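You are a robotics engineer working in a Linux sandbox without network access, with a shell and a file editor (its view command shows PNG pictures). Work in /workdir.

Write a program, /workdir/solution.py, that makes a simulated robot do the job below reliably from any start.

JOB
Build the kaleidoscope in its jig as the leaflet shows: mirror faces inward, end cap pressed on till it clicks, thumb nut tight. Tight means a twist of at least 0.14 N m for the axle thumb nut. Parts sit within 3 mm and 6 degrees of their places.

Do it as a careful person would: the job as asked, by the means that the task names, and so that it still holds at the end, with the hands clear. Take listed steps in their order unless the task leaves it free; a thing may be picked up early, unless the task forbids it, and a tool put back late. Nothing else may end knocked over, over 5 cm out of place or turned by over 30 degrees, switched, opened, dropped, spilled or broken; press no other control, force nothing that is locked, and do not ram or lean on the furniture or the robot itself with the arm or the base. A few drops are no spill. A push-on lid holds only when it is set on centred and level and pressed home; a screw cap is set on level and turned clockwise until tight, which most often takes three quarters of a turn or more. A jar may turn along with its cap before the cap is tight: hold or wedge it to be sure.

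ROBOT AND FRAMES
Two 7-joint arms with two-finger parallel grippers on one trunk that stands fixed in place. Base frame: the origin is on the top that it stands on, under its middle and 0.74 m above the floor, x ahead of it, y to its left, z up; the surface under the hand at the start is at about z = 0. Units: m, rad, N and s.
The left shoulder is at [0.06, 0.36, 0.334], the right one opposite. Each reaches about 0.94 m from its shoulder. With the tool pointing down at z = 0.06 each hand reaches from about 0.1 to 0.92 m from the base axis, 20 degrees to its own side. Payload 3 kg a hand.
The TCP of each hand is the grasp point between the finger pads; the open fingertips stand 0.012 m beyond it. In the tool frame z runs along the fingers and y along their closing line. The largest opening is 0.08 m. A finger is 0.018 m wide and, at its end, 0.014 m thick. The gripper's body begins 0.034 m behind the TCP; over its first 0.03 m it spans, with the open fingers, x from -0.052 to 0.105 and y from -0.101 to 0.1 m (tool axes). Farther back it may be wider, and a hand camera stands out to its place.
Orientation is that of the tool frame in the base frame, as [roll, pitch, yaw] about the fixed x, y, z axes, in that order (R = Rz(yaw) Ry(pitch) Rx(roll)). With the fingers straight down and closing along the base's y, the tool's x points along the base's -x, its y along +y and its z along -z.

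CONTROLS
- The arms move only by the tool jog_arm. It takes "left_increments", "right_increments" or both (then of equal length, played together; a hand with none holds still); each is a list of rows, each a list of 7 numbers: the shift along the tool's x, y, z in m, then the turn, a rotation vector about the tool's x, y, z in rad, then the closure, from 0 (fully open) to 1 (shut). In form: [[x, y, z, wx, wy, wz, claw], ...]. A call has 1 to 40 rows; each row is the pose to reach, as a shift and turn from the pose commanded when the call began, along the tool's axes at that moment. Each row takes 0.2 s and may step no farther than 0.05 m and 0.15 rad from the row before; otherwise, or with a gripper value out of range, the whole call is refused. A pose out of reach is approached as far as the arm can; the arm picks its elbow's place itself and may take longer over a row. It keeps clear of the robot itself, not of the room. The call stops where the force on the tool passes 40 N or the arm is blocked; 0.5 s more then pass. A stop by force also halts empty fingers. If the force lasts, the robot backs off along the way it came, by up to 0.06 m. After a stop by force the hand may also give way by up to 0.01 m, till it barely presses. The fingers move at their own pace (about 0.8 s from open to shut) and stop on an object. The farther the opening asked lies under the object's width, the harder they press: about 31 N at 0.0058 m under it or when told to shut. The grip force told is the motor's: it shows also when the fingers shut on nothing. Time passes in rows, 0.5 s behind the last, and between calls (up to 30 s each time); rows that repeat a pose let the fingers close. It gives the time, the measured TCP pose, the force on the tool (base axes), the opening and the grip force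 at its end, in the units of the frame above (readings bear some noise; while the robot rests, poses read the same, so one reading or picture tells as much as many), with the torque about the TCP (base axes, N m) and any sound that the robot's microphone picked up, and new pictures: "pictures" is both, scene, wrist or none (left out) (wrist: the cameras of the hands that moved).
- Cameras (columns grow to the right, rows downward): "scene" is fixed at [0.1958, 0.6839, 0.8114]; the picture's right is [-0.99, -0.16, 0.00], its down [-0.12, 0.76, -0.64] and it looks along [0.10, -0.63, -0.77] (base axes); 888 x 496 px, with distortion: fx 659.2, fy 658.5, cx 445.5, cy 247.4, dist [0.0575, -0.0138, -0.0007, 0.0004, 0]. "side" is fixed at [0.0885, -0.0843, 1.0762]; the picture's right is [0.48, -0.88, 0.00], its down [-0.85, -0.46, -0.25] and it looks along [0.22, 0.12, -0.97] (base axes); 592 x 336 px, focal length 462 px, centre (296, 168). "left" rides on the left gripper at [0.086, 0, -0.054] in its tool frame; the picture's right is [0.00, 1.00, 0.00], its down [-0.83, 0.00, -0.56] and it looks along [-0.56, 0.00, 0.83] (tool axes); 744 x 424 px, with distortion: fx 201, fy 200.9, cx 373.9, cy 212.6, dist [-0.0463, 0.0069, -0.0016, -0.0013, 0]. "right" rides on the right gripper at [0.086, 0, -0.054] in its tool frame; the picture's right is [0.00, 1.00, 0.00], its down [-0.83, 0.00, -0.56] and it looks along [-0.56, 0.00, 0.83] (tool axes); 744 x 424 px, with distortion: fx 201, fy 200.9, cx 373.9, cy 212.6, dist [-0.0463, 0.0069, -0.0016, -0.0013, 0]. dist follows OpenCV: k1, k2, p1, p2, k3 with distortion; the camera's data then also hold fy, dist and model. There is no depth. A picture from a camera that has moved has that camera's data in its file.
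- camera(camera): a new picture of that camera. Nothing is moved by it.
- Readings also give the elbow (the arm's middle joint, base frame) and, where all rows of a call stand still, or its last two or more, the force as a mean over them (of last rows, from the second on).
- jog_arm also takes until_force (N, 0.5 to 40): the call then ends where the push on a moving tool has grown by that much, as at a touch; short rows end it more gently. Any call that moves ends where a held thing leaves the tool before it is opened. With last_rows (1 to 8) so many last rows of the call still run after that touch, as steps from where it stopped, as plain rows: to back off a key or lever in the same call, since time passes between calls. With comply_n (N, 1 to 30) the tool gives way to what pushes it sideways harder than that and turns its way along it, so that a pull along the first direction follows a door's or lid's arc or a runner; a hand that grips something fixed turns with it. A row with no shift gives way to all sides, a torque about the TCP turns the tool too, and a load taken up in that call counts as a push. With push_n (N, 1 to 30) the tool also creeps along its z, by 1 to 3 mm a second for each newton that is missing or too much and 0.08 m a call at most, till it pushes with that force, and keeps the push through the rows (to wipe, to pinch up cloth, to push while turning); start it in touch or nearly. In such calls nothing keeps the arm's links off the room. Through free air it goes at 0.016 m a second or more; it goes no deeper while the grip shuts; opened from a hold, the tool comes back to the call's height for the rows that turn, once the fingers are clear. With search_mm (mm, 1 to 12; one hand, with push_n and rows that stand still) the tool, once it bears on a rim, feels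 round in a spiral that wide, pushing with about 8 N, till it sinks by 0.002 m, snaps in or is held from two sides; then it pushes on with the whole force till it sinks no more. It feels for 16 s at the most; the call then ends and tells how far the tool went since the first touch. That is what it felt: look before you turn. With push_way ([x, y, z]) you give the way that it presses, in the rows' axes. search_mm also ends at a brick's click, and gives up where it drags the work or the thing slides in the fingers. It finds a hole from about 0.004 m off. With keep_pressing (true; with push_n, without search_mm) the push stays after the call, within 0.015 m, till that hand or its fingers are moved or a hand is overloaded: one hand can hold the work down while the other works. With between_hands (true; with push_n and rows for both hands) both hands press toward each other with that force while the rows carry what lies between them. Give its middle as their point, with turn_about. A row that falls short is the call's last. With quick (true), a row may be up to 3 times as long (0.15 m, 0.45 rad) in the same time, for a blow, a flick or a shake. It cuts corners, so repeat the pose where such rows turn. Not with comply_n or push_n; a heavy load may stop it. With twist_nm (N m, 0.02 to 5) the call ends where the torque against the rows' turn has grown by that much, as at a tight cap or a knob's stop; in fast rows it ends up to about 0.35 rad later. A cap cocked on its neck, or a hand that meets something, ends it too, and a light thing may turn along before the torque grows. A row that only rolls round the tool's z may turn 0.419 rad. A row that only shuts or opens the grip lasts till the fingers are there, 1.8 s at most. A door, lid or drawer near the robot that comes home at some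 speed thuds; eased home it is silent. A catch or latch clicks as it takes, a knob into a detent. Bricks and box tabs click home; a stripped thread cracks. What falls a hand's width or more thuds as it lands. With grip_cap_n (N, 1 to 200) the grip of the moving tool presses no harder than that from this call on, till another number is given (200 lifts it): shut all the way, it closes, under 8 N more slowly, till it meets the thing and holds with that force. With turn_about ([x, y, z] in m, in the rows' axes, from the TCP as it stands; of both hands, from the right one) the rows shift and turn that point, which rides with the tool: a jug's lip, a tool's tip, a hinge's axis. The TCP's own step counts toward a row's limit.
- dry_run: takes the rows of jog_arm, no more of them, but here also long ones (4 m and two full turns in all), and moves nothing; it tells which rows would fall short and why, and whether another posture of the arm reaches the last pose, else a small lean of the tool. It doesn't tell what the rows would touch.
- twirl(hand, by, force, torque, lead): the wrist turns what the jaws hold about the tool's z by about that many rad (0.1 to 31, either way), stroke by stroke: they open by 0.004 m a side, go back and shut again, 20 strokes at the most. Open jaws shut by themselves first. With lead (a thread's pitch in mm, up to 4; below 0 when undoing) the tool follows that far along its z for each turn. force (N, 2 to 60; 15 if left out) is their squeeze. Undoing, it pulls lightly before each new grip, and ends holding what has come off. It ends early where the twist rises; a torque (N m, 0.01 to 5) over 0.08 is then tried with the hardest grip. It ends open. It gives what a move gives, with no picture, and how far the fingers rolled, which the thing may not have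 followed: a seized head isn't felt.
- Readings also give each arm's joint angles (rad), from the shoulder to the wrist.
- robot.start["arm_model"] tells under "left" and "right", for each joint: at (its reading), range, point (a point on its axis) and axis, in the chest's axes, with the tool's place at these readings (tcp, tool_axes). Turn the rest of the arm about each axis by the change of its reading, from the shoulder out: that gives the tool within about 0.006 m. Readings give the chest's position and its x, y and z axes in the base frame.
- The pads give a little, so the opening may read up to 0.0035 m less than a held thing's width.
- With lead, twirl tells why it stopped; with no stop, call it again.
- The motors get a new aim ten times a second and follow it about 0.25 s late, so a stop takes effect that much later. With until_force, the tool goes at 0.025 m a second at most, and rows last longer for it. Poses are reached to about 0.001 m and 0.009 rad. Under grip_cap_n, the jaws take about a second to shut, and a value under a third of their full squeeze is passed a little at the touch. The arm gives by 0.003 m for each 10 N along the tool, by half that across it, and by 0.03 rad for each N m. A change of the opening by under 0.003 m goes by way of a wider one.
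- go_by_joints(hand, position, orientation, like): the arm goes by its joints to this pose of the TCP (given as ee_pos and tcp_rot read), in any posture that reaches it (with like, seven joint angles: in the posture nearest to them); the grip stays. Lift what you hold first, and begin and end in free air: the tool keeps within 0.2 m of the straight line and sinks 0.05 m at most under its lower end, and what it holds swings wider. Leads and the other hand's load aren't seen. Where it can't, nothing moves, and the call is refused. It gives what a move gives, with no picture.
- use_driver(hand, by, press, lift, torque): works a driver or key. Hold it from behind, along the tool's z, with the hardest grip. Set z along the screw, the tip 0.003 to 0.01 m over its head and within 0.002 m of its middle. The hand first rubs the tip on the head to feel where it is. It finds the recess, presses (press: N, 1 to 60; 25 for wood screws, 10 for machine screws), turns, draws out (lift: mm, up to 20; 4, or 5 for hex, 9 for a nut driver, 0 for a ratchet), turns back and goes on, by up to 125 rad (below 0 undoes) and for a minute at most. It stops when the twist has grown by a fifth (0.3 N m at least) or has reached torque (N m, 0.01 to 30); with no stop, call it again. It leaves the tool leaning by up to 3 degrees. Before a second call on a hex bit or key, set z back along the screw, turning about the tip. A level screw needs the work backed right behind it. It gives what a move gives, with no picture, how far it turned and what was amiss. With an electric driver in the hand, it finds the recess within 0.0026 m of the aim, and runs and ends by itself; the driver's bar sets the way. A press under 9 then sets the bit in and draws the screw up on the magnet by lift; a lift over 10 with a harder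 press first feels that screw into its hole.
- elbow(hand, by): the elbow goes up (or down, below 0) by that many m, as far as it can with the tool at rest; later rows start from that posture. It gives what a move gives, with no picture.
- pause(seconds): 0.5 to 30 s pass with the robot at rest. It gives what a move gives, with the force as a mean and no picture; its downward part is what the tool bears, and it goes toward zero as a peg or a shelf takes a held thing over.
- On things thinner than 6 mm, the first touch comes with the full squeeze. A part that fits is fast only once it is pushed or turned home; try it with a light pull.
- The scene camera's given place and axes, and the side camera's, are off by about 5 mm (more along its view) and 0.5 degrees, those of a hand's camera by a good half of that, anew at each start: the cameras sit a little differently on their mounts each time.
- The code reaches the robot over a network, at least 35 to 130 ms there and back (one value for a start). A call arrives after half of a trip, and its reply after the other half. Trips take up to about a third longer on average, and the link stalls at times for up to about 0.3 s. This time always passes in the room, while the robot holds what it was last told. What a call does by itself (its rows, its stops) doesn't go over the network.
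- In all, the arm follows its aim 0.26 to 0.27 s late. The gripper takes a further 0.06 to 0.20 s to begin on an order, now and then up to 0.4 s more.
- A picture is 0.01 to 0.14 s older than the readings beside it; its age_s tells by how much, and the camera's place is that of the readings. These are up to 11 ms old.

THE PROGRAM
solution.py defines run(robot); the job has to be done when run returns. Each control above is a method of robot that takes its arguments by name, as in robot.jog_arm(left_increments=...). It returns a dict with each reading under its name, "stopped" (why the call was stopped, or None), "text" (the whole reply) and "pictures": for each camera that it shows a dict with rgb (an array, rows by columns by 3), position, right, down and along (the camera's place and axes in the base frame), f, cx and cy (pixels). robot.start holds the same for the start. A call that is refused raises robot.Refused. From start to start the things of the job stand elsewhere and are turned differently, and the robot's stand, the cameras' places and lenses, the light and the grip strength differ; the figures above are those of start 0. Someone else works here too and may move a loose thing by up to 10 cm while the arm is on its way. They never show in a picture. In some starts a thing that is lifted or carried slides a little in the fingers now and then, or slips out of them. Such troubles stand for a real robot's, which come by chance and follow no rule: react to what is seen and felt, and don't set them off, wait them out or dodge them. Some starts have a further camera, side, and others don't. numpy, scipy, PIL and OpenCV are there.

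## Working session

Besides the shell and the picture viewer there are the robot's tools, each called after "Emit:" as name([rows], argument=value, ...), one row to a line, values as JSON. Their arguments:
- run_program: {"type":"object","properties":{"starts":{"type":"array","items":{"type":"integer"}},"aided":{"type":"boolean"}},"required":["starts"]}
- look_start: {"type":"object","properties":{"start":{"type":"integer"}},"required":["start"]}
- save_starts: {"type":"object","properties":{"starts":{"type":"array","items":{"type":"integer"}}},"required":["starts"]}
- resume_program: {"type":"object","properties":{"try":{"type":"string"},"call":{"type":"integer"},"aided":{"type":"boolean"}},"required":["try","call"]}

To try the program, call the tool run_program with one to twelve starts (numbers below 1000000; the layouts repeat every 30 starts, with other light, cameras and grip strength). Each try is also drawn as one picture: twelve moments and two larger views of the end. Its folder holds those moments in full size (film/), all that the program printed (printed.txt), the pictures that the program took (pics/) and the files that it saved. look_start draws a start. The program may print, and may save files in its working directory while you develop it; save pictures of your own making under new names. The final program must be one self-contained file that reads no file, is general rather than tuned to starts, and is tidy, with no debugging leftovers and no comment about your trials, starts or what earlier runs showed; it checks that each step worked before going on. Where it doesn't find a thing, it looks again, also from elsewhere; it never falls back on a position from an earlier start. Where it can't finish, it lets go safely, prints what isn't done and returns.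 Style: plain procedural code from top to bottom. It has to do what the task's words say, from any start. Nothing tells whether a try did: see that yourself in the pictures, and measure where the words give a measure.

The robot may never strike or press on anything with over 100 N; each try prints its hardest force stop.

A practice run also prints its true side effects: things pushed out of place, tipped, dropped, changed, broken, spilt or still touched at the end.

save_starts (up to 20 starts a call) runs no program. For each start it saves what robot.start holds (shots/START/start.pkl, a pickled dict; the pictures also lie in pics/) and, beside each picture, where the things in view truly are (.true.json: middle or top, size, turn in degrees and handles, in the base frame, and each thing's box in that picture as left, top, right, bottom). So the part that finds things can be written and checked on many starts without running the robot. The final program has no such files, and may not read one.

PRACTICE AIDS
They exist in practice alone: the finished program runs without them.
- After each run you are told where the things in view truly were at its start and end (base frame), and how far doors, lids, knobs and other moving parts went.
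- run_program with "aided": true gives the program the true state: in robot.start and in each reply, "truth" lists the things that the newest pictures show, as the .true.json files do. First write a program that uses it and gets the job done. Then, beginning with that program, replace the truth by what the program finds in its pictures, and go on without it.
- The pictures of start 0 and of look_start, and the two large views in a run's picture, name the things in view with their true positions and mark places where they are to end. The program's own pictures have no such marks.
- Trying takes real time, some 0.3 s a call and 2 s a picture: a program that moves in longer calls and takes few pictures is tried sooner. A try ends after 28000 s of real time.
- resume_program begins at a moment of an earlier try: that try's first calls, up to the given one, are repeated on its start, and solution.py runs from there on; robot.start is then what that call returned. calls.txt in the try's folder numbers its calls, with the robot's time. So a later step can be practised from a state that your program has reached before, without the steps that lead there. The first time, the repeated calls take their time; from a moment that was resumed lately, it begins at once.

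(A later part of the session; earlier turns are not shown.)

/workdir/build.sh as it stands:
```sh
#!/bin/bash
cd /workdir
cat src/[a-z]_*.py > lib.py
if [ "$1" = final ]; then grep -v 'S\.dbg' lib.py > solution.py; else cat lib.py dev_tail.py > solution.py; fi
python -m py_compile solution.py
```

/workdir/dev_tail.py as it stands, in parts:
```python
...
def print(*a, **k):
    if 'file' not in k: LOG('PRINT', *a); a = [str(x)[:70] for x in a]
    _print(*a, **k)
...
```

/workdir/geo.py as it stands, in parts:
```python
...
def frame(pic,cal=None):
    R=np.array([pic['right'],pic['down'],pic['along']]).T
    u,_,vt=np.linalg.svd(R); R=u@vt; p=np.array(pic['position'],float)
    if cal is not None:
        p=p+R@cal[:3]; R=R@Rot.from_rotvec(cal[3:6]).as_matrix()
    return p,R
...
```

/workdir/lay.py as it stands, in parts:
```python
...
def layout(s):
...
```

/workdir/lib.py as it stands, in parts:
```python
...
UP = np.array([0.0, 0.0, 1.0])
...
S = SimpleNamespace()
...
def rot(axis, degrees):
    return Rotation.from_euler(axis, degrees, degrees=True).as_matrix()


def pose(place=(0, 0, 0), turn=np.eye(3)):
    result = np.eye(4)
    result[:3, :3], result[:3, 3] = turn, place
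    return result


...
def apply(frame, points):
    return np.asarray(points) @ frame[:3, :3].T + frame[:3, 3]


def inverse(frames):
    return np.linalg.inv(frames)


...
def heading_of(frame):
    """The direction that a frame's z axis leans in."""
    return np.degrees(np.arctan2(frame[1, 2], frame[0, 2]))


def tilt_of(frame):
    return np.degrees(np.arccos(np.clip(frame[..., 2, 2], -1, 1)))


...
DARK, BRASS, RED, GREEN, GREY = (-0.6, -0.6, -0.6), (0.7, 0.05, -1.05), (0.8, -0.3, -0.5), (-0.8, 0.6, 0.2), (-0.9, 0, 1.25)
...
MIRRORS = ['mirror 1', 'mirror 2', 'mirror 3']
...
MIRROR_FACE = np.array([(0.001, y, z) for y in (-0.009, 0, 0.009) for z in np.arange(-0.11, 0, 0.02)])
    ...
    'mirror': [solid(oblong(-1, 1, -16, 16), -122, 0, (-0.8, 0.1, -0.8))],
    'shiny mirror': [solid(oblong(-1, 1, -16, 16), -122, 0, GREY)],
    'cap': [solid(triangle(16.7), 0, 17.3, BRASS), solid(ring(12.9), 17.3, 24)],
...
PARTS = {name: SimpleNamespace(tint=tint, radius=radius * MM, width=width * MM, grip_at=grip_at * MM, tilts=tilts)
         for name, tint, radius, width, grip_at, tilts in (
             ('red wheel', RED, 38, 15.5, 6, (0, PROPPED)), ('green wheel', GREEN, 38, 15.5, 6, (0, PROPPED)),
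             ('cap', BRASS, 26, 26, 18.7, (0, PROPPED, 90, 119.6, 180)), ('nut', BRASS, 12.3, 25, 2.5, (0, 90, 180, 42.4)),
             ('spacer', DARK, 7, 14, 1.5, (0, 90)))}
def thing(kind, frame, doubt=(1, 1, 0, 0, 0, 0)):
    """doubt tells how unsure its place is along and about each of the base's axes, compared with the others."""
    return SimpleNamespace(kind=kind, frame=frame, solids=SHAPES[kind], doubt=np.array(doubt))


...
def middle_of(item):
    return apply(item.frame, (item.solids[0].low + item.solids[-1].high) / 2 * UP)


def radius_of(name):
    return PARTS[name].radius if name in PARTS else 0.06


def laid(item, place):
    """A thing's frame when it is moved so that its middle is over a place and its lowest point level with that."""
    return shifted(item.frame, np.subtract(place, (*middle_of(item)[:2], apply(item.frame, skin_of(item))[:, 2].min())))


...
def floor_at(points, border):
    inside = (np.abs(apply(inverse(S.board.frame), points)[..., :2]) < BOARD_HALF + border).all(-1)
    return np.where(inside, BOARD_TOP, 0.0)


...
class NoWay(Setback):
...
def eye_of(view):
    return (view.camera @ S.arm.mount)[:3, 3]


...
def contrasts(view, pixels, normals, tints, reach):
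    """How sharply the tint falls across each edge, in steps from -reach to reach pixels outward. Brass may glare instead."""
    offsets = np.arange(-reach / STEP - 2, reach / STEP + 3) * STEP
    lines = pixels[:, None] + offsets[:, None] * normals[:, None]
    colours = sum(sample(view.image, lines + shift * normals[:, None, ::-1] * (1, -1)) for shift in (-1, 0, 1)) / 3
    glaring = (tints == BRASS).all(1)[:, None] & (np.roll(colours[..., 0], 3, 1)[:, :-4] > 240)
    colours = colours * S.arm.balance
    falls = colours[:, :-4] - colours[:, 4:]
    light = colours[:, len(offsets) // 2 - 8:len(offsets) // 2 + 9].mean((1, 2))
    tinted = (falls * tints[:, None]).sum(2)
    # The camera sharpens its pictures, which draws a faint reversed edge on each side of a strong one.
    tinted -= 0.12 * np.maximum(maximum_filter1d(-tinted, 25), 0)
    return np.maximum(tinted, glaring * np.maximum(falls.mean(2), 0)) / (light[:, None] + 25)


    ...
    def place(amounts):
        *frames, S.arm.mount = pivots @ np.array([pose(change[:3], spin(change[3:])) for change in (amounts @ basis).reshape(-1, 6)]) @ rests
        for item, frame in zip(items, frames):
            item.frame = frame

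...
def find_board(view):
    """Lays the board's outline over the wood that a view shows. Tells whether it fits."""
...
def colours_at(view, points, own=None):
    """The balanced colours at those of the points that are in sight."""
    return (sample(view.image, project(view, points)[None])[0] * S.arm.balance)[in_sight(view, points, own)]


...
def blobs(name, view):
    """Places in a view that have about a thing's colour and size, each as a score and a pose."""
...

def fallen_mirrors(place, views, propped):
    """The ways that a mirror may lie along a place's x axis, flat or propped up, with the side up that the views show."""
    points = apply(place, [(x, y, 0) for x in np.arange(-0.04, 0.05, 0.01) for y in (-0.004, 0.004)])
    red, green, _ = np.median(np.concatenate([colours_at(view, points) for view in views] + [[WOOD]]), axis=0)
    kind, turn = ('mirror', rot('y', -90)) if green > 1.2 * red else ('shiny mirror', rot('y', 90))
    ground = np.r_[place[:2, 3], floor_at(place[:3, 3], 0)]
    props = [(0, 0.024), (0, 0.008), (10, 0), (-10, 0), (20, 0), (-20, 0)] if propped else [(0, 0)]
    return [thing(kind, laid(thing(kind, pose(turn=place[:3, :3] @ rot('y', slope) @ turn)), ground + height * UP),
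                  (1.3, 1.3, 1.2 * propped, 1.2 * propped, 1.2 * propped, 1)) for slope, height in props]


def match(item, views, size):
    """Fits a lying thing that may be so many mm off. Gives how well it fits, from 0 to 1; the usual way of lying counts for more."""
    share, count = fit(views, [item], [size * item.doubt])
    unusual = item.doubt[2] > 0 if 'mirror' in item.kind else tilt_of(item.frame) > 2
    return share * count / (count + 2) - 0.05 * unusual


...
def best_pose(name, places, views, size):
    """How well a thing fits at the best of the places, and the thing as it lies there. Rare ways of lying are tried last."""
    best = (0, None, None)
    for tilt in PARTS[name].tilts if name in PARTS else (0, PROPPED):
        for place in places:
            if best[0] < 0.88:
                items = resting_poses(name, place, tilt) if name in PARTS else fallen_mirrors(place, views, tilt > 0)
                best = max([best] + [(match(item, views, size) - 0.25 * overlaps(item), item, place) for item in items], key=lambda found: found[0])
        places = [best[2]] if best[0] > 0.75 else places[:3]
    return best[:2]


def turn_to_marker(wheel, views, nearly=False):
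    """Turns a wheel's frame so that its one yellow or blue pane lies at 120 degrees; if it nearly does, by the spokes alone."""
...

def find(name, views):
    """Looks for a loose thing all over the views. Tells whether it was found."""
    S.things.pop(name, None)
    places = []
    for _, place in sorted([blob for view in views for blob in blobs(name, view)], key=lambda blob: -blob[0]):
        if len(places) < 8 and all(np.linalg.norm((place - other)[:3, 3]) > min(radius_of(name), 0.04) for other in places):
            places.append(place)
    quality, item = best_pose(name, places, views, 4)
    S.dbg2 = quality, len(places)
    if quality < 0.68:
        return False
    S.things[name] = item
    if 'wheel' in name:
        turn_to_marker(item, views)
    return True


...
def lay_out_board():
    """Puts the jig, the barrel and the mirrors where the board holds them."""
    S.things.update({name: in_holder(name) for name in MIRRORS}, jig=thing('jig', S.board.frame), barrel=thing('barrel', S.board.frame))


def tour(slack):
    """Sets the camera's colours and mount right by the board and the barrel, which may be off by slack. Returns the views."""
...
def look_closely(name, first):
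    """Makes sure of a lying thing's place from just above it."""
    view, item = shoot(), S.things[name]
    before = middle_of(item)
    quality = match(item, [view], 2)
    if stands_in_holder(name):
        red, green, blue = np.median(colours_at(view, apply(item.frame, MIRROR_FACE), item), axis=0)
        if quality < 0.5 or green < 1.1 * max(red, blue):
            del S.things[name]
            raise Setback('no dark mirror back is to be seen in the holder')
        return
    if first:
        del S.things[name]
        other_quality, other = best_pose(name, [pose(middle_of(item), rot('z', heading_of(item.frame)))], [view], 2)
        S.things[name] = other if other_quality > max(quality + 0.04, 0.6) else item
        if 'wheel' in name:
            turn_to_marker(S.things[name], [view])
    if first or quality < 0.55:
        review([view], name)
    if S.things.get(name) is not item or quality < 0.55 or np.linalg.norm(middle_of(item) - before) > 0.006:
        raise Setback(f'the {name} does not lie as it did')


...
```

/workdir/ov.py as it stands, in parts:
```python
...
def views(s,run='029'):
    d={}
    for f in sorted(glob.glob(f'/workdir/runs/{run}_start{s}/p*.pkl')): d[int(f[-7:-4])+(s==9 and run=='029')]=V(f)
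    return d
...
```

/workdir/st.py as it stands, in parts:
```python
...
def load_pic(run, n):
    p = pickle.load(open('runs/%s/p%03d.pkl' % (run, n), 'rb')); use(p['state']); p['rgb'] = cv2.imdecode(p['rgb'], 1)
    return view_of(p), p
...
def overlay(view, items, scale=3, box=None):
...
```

View /workdir/v/a.png

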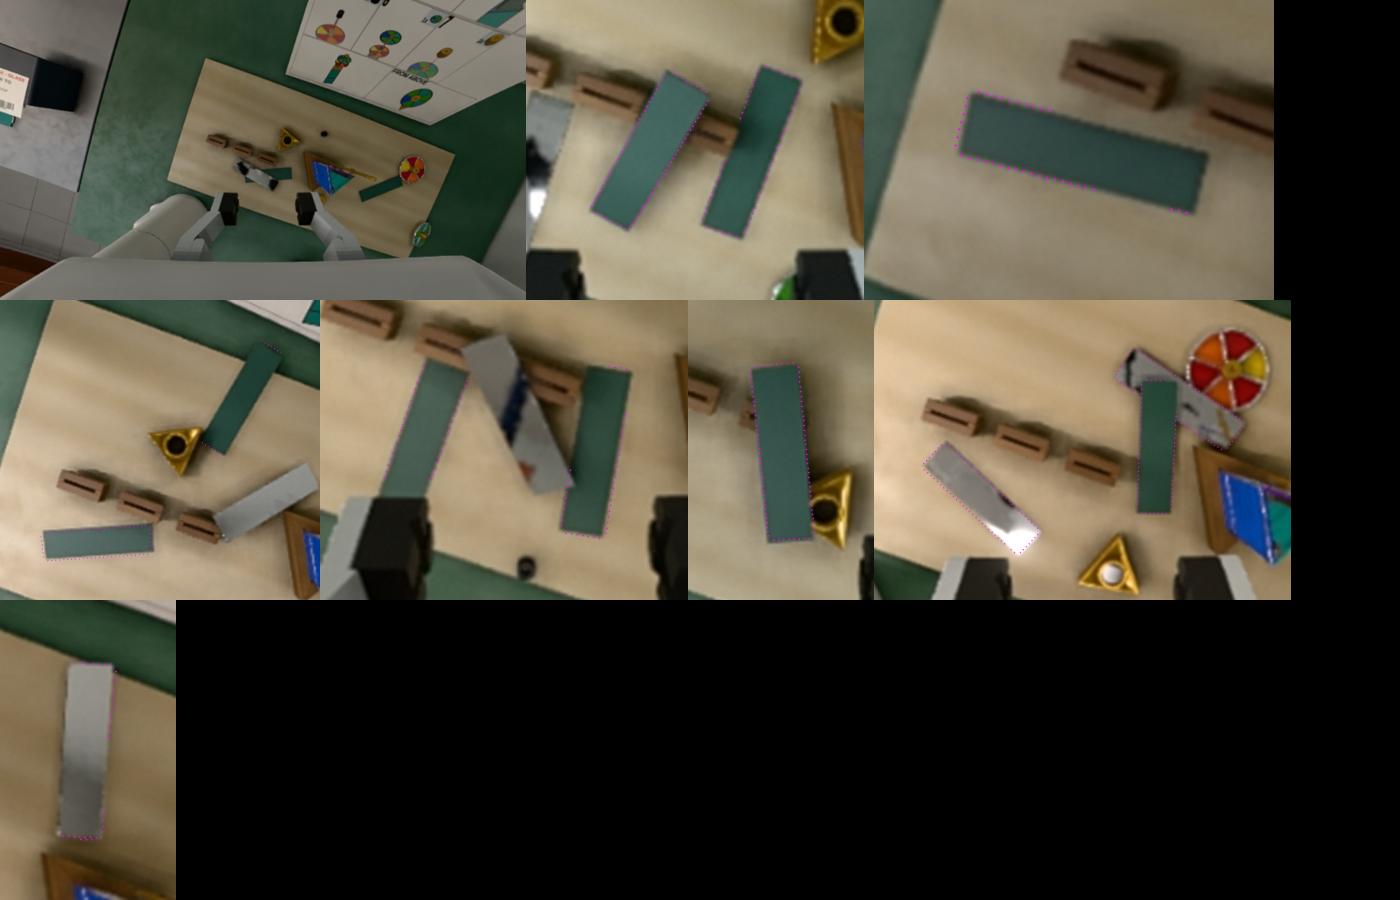

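```bash
cd /workdir && python - <<'E'
def sub(path, a, b, new):
    s=open(path).read(); i=s.index(a); j=s.index(b,i) if b else len(s)
    open(path,'w').write(s[:i]+new+s[j:])
def rep(path, old, new):
    s=open(path).read(); assert s.count(old)==1,(path,old,s.count(old)); open(path,'w').write(s.replace(old,new))
B,E_,F,G,H,J=['src/%s.py'%n for n in ('b_shapes','e_see','f_find','g_look','h_hand','i_job')]
rep(B,"'shiny mirror'","'fallen mirror'")
rep(E_,'''pixels outward. Brass may glare instead."""''','''pixels outward.

    Brass may glare instead, and a mirror may show any colour.
    """''')
rep(E_,'''    return np.maximum(tinted, glaring * np.maximum(falls.mean(2), 0)) / (light[:, None] + 25)
''','''    change = np.abs(falls).mean(2)
    change = (tints == GREY).all(1)[:, None] * (change - 0.2 * maximum_filter1d(change, 25))
    return np.maximum.reduce([tinted, glaring * np.maximum(falls.mean(2), 0), change]) / (light[:, None] + 25)
''')
sub(F,"def fallen_mirrors","def match(",'''def fallen_mirrors(place, propped):
    """The ways that a mirror may lie along a place's x axis, flat or propped up."""
    ground = np.r_[place[:2, 3], floor_at(place[:3, 3], 0)]
    props = [(0, 0.024), (0, 0.008), (10, 0), (-10, 0), (20, 0), (-20, 0)] if propped else [(0, 0)]
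    return [thing('fallen mirror', laid(thing('mirror', pose(turn=place[:3, :3] @ rot('y', slope - 90))), ground + height * UP),
                  (1.3, 1.3, 1.2 * propped, 1.2 * propped, 1.2 * propped, 1)) for slope, height in props]


def shows_back(mirror, views):
    """Whether the side of a mirror that the views show is its dark green back."""
    colours = [colours_at(view, apply(mirror.frame, MIRROR_FACE * (np.sign(apply(inverse(mirror.frame), eye_of(view))[0]), 1, 1)), mirror)
               for view in views]
    red, green, blue = np.concatenate(colours).T
    return np.sum((green > 1.2 * red) & (green > 1.04 * blue)) > 0.6 * len(red)


''')
rep(F,"fallen_mirrors(place, views, tilt > 0)","fallen_mirrors(place, tilt > 0)")
rep(F,"if 'mirror' in item.kind else","if item.kind == 'fallen mirror' else")
rep(F,'''def find(name, views):''','''def orient(item, views):
    """Settles what an outline does not tell: how a wheel is turned, and which side of a fallen mirror is up."""
    if 'wheel' in item.kind:
        turn_to_marker(item, views)
    elif item.kind == 'fallen mirror' and shows_back(item, views) != (item.frame[2, 0] > 0):
        item.frame = item.frame @ pose(turn=rot('z', 180))


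def find(name, views):''')
rep(F,'''    if 'wheel' in name:
        turn_to_marker(item, views)
    return True''','''    orient(item, views)
    return True''')
rep(G,'''        red, green, blue = np.median(colours_at(view, apply(item.frame, MIRROR_FACE), item), axis=0)
        if quality < 0.5 or green < 1.1 * max(red, blue):
''','''        if quality < 0.5 or not shows_back(item, [view]):
''')
rep(G,'''        if 'wheel' in name:
            turn_to_marker(S.things[name], [view])
''','''        orient(S.things[name], [view])
''')
E
./build.sh; cat > b3.py <<'E'
from st import *
import lib,glob,sys,time
ims=[]; B0=lib.blobs
for r in sys.argv[1:]:
    run='036_start%s'%r; n=len(glob.glob(f'runs/{run}/p*.pkl'))
    V=[];T={}
    for k in range(n-7,n):
        v,p=load_pic(run,k); V.append(v)
        for t in p['truth']:
            if 'mirror' in t['name']: T[tuple(t['centre'])]=t
    T=list(T.values()); views=V[2:5]
    for t in T:
        for name in MIRRORS: S.things.pop(name,None)
        c=np.array(t['centre'])
        def near(b): 
            d=[np.linalg.norm(b[1][:2,3]-o['centre'][:2]) for o in T]; return T[np.argmin(d)] is t or min(d)>.07
        lib.blobs=lambda n,v:[b for b in B0(n,v) if near(b)]
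        t0=time.time(); ok=find(name,views)
        if not ok: print(run,'not found %.2f %d'%S.dbg2,c,t['tilt'],t['foot_top_z']); continue
        it=S.things[name]; m=middle_of(it)
        col=np.concatenate([colours_at(v,apply(it.frame,MIRROR_FACE*(np.sign(it.frame[2,0]),1,1)),it) for v in views])
        print(run,'dark ' if it.frame[2,0]>0 else 'shiny','g/r %.2f g/b %.2f'%(np.median(col[:,1]/col[:,0]),np.median(col[:,1]/col[:,2])),'q%.2f %d'%S.dbg2,'err',(m-c)*1000,'z',c[2],'tilt %.0f vs %d'%(tilt_of(it.frame),t['tilt']),'roll %.0f'%np.degrees(np.arcsin(it.frame[2,1])),'head %.0f'%((heading_of(it.frame)-t['yaw']+45)%90-45),'free' if it.doubt[2] else 'flat','%.0fs'%(time.time()-t0))
        ims.append(overlay(views[1],[it],scale=4))
pickle.dump(ims,open('/tmp/ims%s.pkl'%sys.argv[1],'wb'))
E
(python b3.py 0 1 2 4 > /tmp/a.txt 2>&1 & python b3.py 7 8 10 13 > /tmp/b.txt 2>&1; wait); cat /tmp/a.txt /tmp/b.txt
```

```text
036_start0 dark  g/r 2.51 g/b 1.18 q0.99 5 err [ 0.06 -0.67  0.  ] z 0.013 tilt 90 vs 90 roll 0 head -0 flat 2s
036_start0 not found 0.62 6 [0.26 0.18 0.01] 90 [0.012, 0.015]
036_start0 shiny g/r 1.00 g/b 0.99 q0.84 5 err [0.1  0.72 1.24] z 0.016 tilt 90 vs 90 roll 1 head -0 free 3s
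036_start1 dark  g/r 1.40 g/b 1.08 q0.98 2 err [-0.14 -0.06  0.  ] z 0.013 tilt 90 vs 90 roll 0 head -0 flat 2s
036_start1 dark  g/r 1.37 g/b 1.07 q0.94 2 err [-0.86  0.82  0.83] z 0.033 tilt 71 vs 109 roll 3 head 0 free 2s
036_start1 shiny g/r 0.99 g/b 1.01 q0.89 3 err [-0.34  0.49  1.59] z 0.013 tilt 91 vs 90 roll 2 head -0 free 2s
036_start2 not found 0.66 5 [0.29 0.09 0.04] 91 [0.036, 0.041]
036_start2 shiny g/r 1.44 g/b 1.02 q0.87 4 err [-0.24  0.2   1.34] z 0.042 tilt 91 vs 91 roll 4 head -1 free 3s
036_start2 shiny g/r 1.28 g/b 1.01 q0.99 4 err [-0.59  0.45  0.  ] z 0.013 tilt 90 vs 90 roll -0 head -0 flat 2s
036_start4 shiny g/r 1.01 g/b 1.04 q0.93 6 err [ 0.48 -0.29  0.65] z 0.027 tilt 102 vs 77 roll -2 head -1 free 2s
036_start4 dark  g/r 1.69 g/b 1.17 q0.96 7 err [0.24 0.49 0.  ] z 0.013 tilt 90 vs 90 roll 0 head 0 flat 2s
036_start4 shiny g/r 1.13 g/b 1.04 q0.99 6 err [-0.36  0.66  0.  ] z 0.013 tilt 90 vs 90 roll -0 head -0 flat 2s
036_start7 dark  g/r 1.32 g/b 1.08 q0.95 2 err [-0.1   0.94  0.  ] z 0.013 tilt 90 vs 90 roll 0 head -1 flat 2s
036_start7 dark  g/r 1.28 g/b 1.07 q0.95 2 err [-0.53  0.66  0.  ] z 0.013 tilt 90 vs 90 roll 0 head -0 flat 2s
036_start7 shiny g/r 1.01 g/b 1.00 q0.91 2 err [-0.03  1.22  1.82] z 0.032 tilt 105 vs 75 roll 15 head 3 free 2s
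036_start8 not found 0.38 1 [ 0.38 -0.28  0.03] 90 [0.012, 0.044]
036_start8 dark  g/r 1.25 g/b 1.06 q0.94 2 err [0.02 0.88 0.79] z 0.039 tilt 92 vs 92 roll -5 head 0 free 2s
036_start8 not found 0.38 1 [0.35 0.18 0.08] 2 [0.016, 0.138]
036_start10 dark  g/r 1.36 g/b 1.09 q0.92 6 err [0.59 0.9  1.26] z 0.017 tilt 94 vs 86 roll -3 head -1 free 2s
036_start10 shiny g/r 1.02 g/b 1.00 q0.78 5 err [0.55 0.09 2.49] z 0.016 tilt 89 vs 90 roll 11 head 1 free 4s
036_start10 shiny g/r 1.00 g/b 0.97 q0.94 4 err [-0.91  1.53  0.  ] z 0.013 tilt 90 vs 90 roll -0 head -0 flat 2s
036_start13 shiny g/r 1.02 g/b 1.00 q0.95 5 err [0.32 0.28 0.  ] z 0.013 tilt 90 vs 90 roll -0 head -0 flat 2s
036_start13 shiny g/r 1.00 g/b 1.01 q0.92 4 err [-0.61  0.48  0.  ] z 0.013 tilt 90 vs 90 roll -0 head -0 flat 2s
036_start13 shiny g/r 1.00 g/b 1.01 q0.95 5 err [0.42 0.47 0.  ] z 0.013 tilt 90 vs 90 roll -0 head 1 flat 2s
```

```bash
cd /workdir && python - <<'E'
def rep(path, old, new):
    s=open(path).read(); assert s.count(old)==1,(path,old,s.count(old)); open(path,'w').write(s.replace(old,new))
rep('src/f_find.py','''    red, green, blue = np.concatenate(colours).T
    return np.sum((green > 1.2 * red) & (green > 1.04 * blue)) > 0.6 * len(red)
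''','''    red, green, blue = np.concatenate(colours).T
    return np.sum((green > 1.07 * red) & (green > 0.95 * blue)) > 0.6 * len(red)
''')
E
./build.sh; echo '{}' > dev.json; cat > b4.py <<'E'
from st import *
import lib,glob,sys,time
from lay import layout
for r in sys.argv[1:]:
    s=int(r.split('start')[1]); B,parts=layout(s)
    V=[load_pic(r,n)[0] for n in range(6,0,-1)][::-1]
    S.arm.mount=np.eye(4); S.arm.balance=np.ones(3); S.things={}; S.held=None
    find_board(V[0]); lay_out_board(); it=iter(V[1:]); lib.look_from_lookout=lambda *a:[next(it)]; tour(1); out=r
    for name in PARTS:
        t=time.time(); ok=find(name,V)
        out+=' | %s %.2f'%(name[:3],S.dbg2[0])
        if ok and name in parts: out+=' e%.1f t%.0f/%.0f'%(1000*np.linalg.norm(middle_of(S.things[name])-middle_of(thing(name,parts[name]))),tilt_of(S.things[name].frame),tilt_of(parts[name]))
        out+=' %.0fs'%(time.time()-t)
    print(out,flush=True)
E
(python b4.py 037_start{11,15,9,3,5} > /tmp/a.txt 2>&1 & python b4.py 037_start{6,12,18,20} 036_start0 > /tmp/b.txt 2>&1; wait); cat /tmp/a.txt /tmp/b.txt
```

```text
037_start11 | red 0.79 e175.3 t0/16 3s | gre 0.72 e0.3 t1/0 3s | cap 0.91 e0.5 t0/0 2s | nut 0.92 e0.0 t0/0 1s | spa 0.98 e0.4 t0/0 1s
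037_start15 | red 0.97 e0.4 t0/0 1s | gre 0.89 e0.8 t0/0 1s | cap 0.94 e1.1 t0/0 1s | nut 0.81 e5.5 t42/90 4s | spa 0.97 e0.9 t0/0 1s
037_start9 | red 0.83 e269.3 t0/14 2s | gre 0.20 4s | cap 0.95 e1.2 t0/0 1s | nut 0.96 e0.7 t0/0 1s | spa 0.87 e0.9 t90/90 2s
037_start3 | red 0.94 e0.7 t0/0 1s | gre 0.87 e1.0 t1/0 2s | cap 0.94 e0.6 t0/0 1s | nut 0.97 e0.3 t0/0 1s | spa 0.88 e0.9 t0/0 1s
037_start5 | red 0.94 e0.3 t0/0 1s | gre 0.89 e1.1 t19/18 3s | cap 0.88 e1.5 t0/0 0s | nut 0.97 e0.7 t0/0 0s | spa 0.97 e0.9 t0/0 0s
037_start6 | red 0.92 e0.9 t17/16 3s | gre 0.96 e0.4 t0/0 1s | cap 0.97 e0.3 t0/0 1s | nut 0.98 e0.3 t0/0 1s | spa 0.96 e0.2 t0/0 1s
037_start12 | red 0.97 e0.7 t0/0 1s | gre 0.93 e1.0 t0/0 1s | cap 0.91 e1.6 t0/0 1s | nut 0.95 e0.8 t0/0 1s | spa 0.98 e0.4 t0/0 1s
037_start18 | red 0.96 e0.2 t0/0 1s | gre 0.95 e0.3 t0/0 1s | cap 0.84 e1.3 t0/0 6s | nut 0.98 e0.4 t0/0 1s | spa 0.98 e0.3 t0/0 1s
037_start20 | red 0.95 e0.4 t0/0 1s | gre 0.99 e0.5 t0/0 1s | cap 0.96 e0.9 t0/0 2s | nut 0.98 e0.6 t0/0 1s | spa 0.97 e0.4 t0/0 1s
036_start0 | red 0.98 e0.4 t0/0 1s | gre 0.82 e0.6 t18/17 4s | cap 0.89 e0.9 t0/0 1s | nut 0.97 e0.4 t0/0 1s | spa 0.97 e0.5 t0/0 1s
```

```bash
cd /workdir && cat > b5.py <<'E'
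from st import *
import lib,glob,sys,time
from lay import layout
for r in sys.argv[1:]:
    s=int(r.split('start')[1]); B,parts=layout(s)
    V=[load_pic(r,n)[0] for n in range(6,0,-1)][::-1]
    S.arm.mount=np.eye(4); S.arm.balance=np.ones(3); S.things={}; S.held=None
    find_board(V[0]); lay_out_board(); it=iter(V[1:]); lib.look_from_lookout=lambda *a:[next(it)]; tour(1); out=r
    for name in PARTS:
        places=[]
        for sc,place in sorted([b for v in V for b in blobs(name,v)],key=lambda b:-b[0]):
            if len(places)<4 and all(np.linalg.norm((place-o)[:3,3])>min(radius_of(name),.04) for _,o in places): places.append((sc,place))
        def who(p):
            d={n:np.linalg.norm(f[:2,3]-p[:2,3]) for n,f in parts.items()}; n=min(d,key=d.get); return n[:3] if d[n]<.03 else '?'
        out+=' | '+name[:3].upper()+' '+' '.join('%s%.2f'%(who(p),sc) for sc,p in places)
        if name in parts: S.things[name]=thing(name,parts[name])
    print(out,flush=True)
E
(python b5.py 037_start{11,15,9,3,5} > /tmp/a.txt 2>&1 & python b5.py 037_start{6,12,18,20} 036_start0 > /tmp/b.txt 2>&1; wait); cat /tmp/a.txt /tmp/b.txt
```

```text
037_start11 | RED red2.57 cap1.47 nut1.01 ?0.74 | GRE gre1.38 ?0.96 ?0.78 ?0.71 | CAP cap2.22 nut1.81 ?0.92 ?0.88 | NUT nut2.53 nut2.53 gre1.94 gre1.82 | SPA spa0.93 ?-0.41 ?-0.59 ?-0.60
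037_start15 | RED red2.63 cap1.54 nut0.77 ?0.75 | GRE gre1.24 ?0.78 ?0.76 nut0.73 | CAP red2.67 cap2.28 nut1.51 ?0.84 | NUT nut2.48 red2.33 red2.27 red2.15 | SPA spa0.14 nut-0.11 nut-0.24 ?-0.49
037_start9 | RED red2.64 cap1.92 nut1.04 ?0.70 | GRE gre1.67 ?0.56 ?0.48 ?0.46 | CAP cap2.59 nut1.74 ?0.86 gre0.81 | NUT red3.28 nut2.56 gre2.23 gre2.13 | SPA spa0.55 spa0.22 ?-0.45 ?-0.60
037_start3 | RED red2.38 cap1.61 nut1.04 ?0.67 | GRE gre1.09 ?0.77 ?0.68 ?0.65 | CAP cap2.33 nut1.66 ?0.89 ?0.88 | NUT nut2.71 red2.36 red2.33 red2.19 | SPA spa0.46 ?-0.56 ?-0.65 ?-0.71
037_start5 | RED red2.49 cap1.38 nut1.14 ?0.75 | GRE gre1.39 ?0.94 ?0.77 ?0.77 | CAP cap2.13 nut1.80 red1.62 red1.10 | NUT nut2.60 red2.33 red2.32 red2.31 | SPA spa0.65 spa0.25 ?-0.37 ?-0.45
037_start6 | RED red2.61 cap1.82 nut1.04 ?0.79 | GRE gre1.33 ?0.73 ?0.70 ?0.64 | CAP cap2.33 nut1.70 ?0.90 ?0.88 | NUT nut2.66 red2.05 gre1.82 gre1.76 | SPA spa0.02 ?-0.31 ?-0.45 ?-0.49
037_start12 | RED red2.15 cap1.55 nut1.06 ?0.94 | GRE gre1.27 ?0.72 ?0.69 ?0.69 | CAP cap2.06 nut1.83 cap1.35 ?1.16 | NUT nut2.59 nut2.56 red2.26 red2.18 | SPA spa0.59 ?-0.35 ?-0.38 ?-0.57
037_start18 | RED red2.40 cap1.54 nut1.03 ?0.81 | GRE gre1.16 ?0.73 ?0.68 ?0.66 | CAP cap2.23 nut1.64 red1.31 ?0.91 | NUT nut2.72 red2.23 red2.19 red2.15 | SPA spa0.78 ?-0.50 ?-0.55 ?-0.80
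037_start20 | RED red2.52 cap1.93 nut1.04 ?0.82 | GRE gre1.49 ?0.88 ?0.77 ?0.73 | CAP cap2.48 red2.43 cap2.36 nut1.65 | NUT red2.82 nut2.68 red2.25 red2.12 | SPA spa0.59 spa0.47 cap-0.13 ?-0.25
036_start0 | RED red2.44 cap1.57 nut0.82 ?0.80 | GRE ?1.01 gre0.98 ?0.81 ?0.81 | CAP cap2.11 nut1.31 ?1.04 ?0.98 | NUT red2.49 red2.38 red2.30 red2.29 | SPA spa0.71 ?-0.41 ?-0.51 ?-0.62
```

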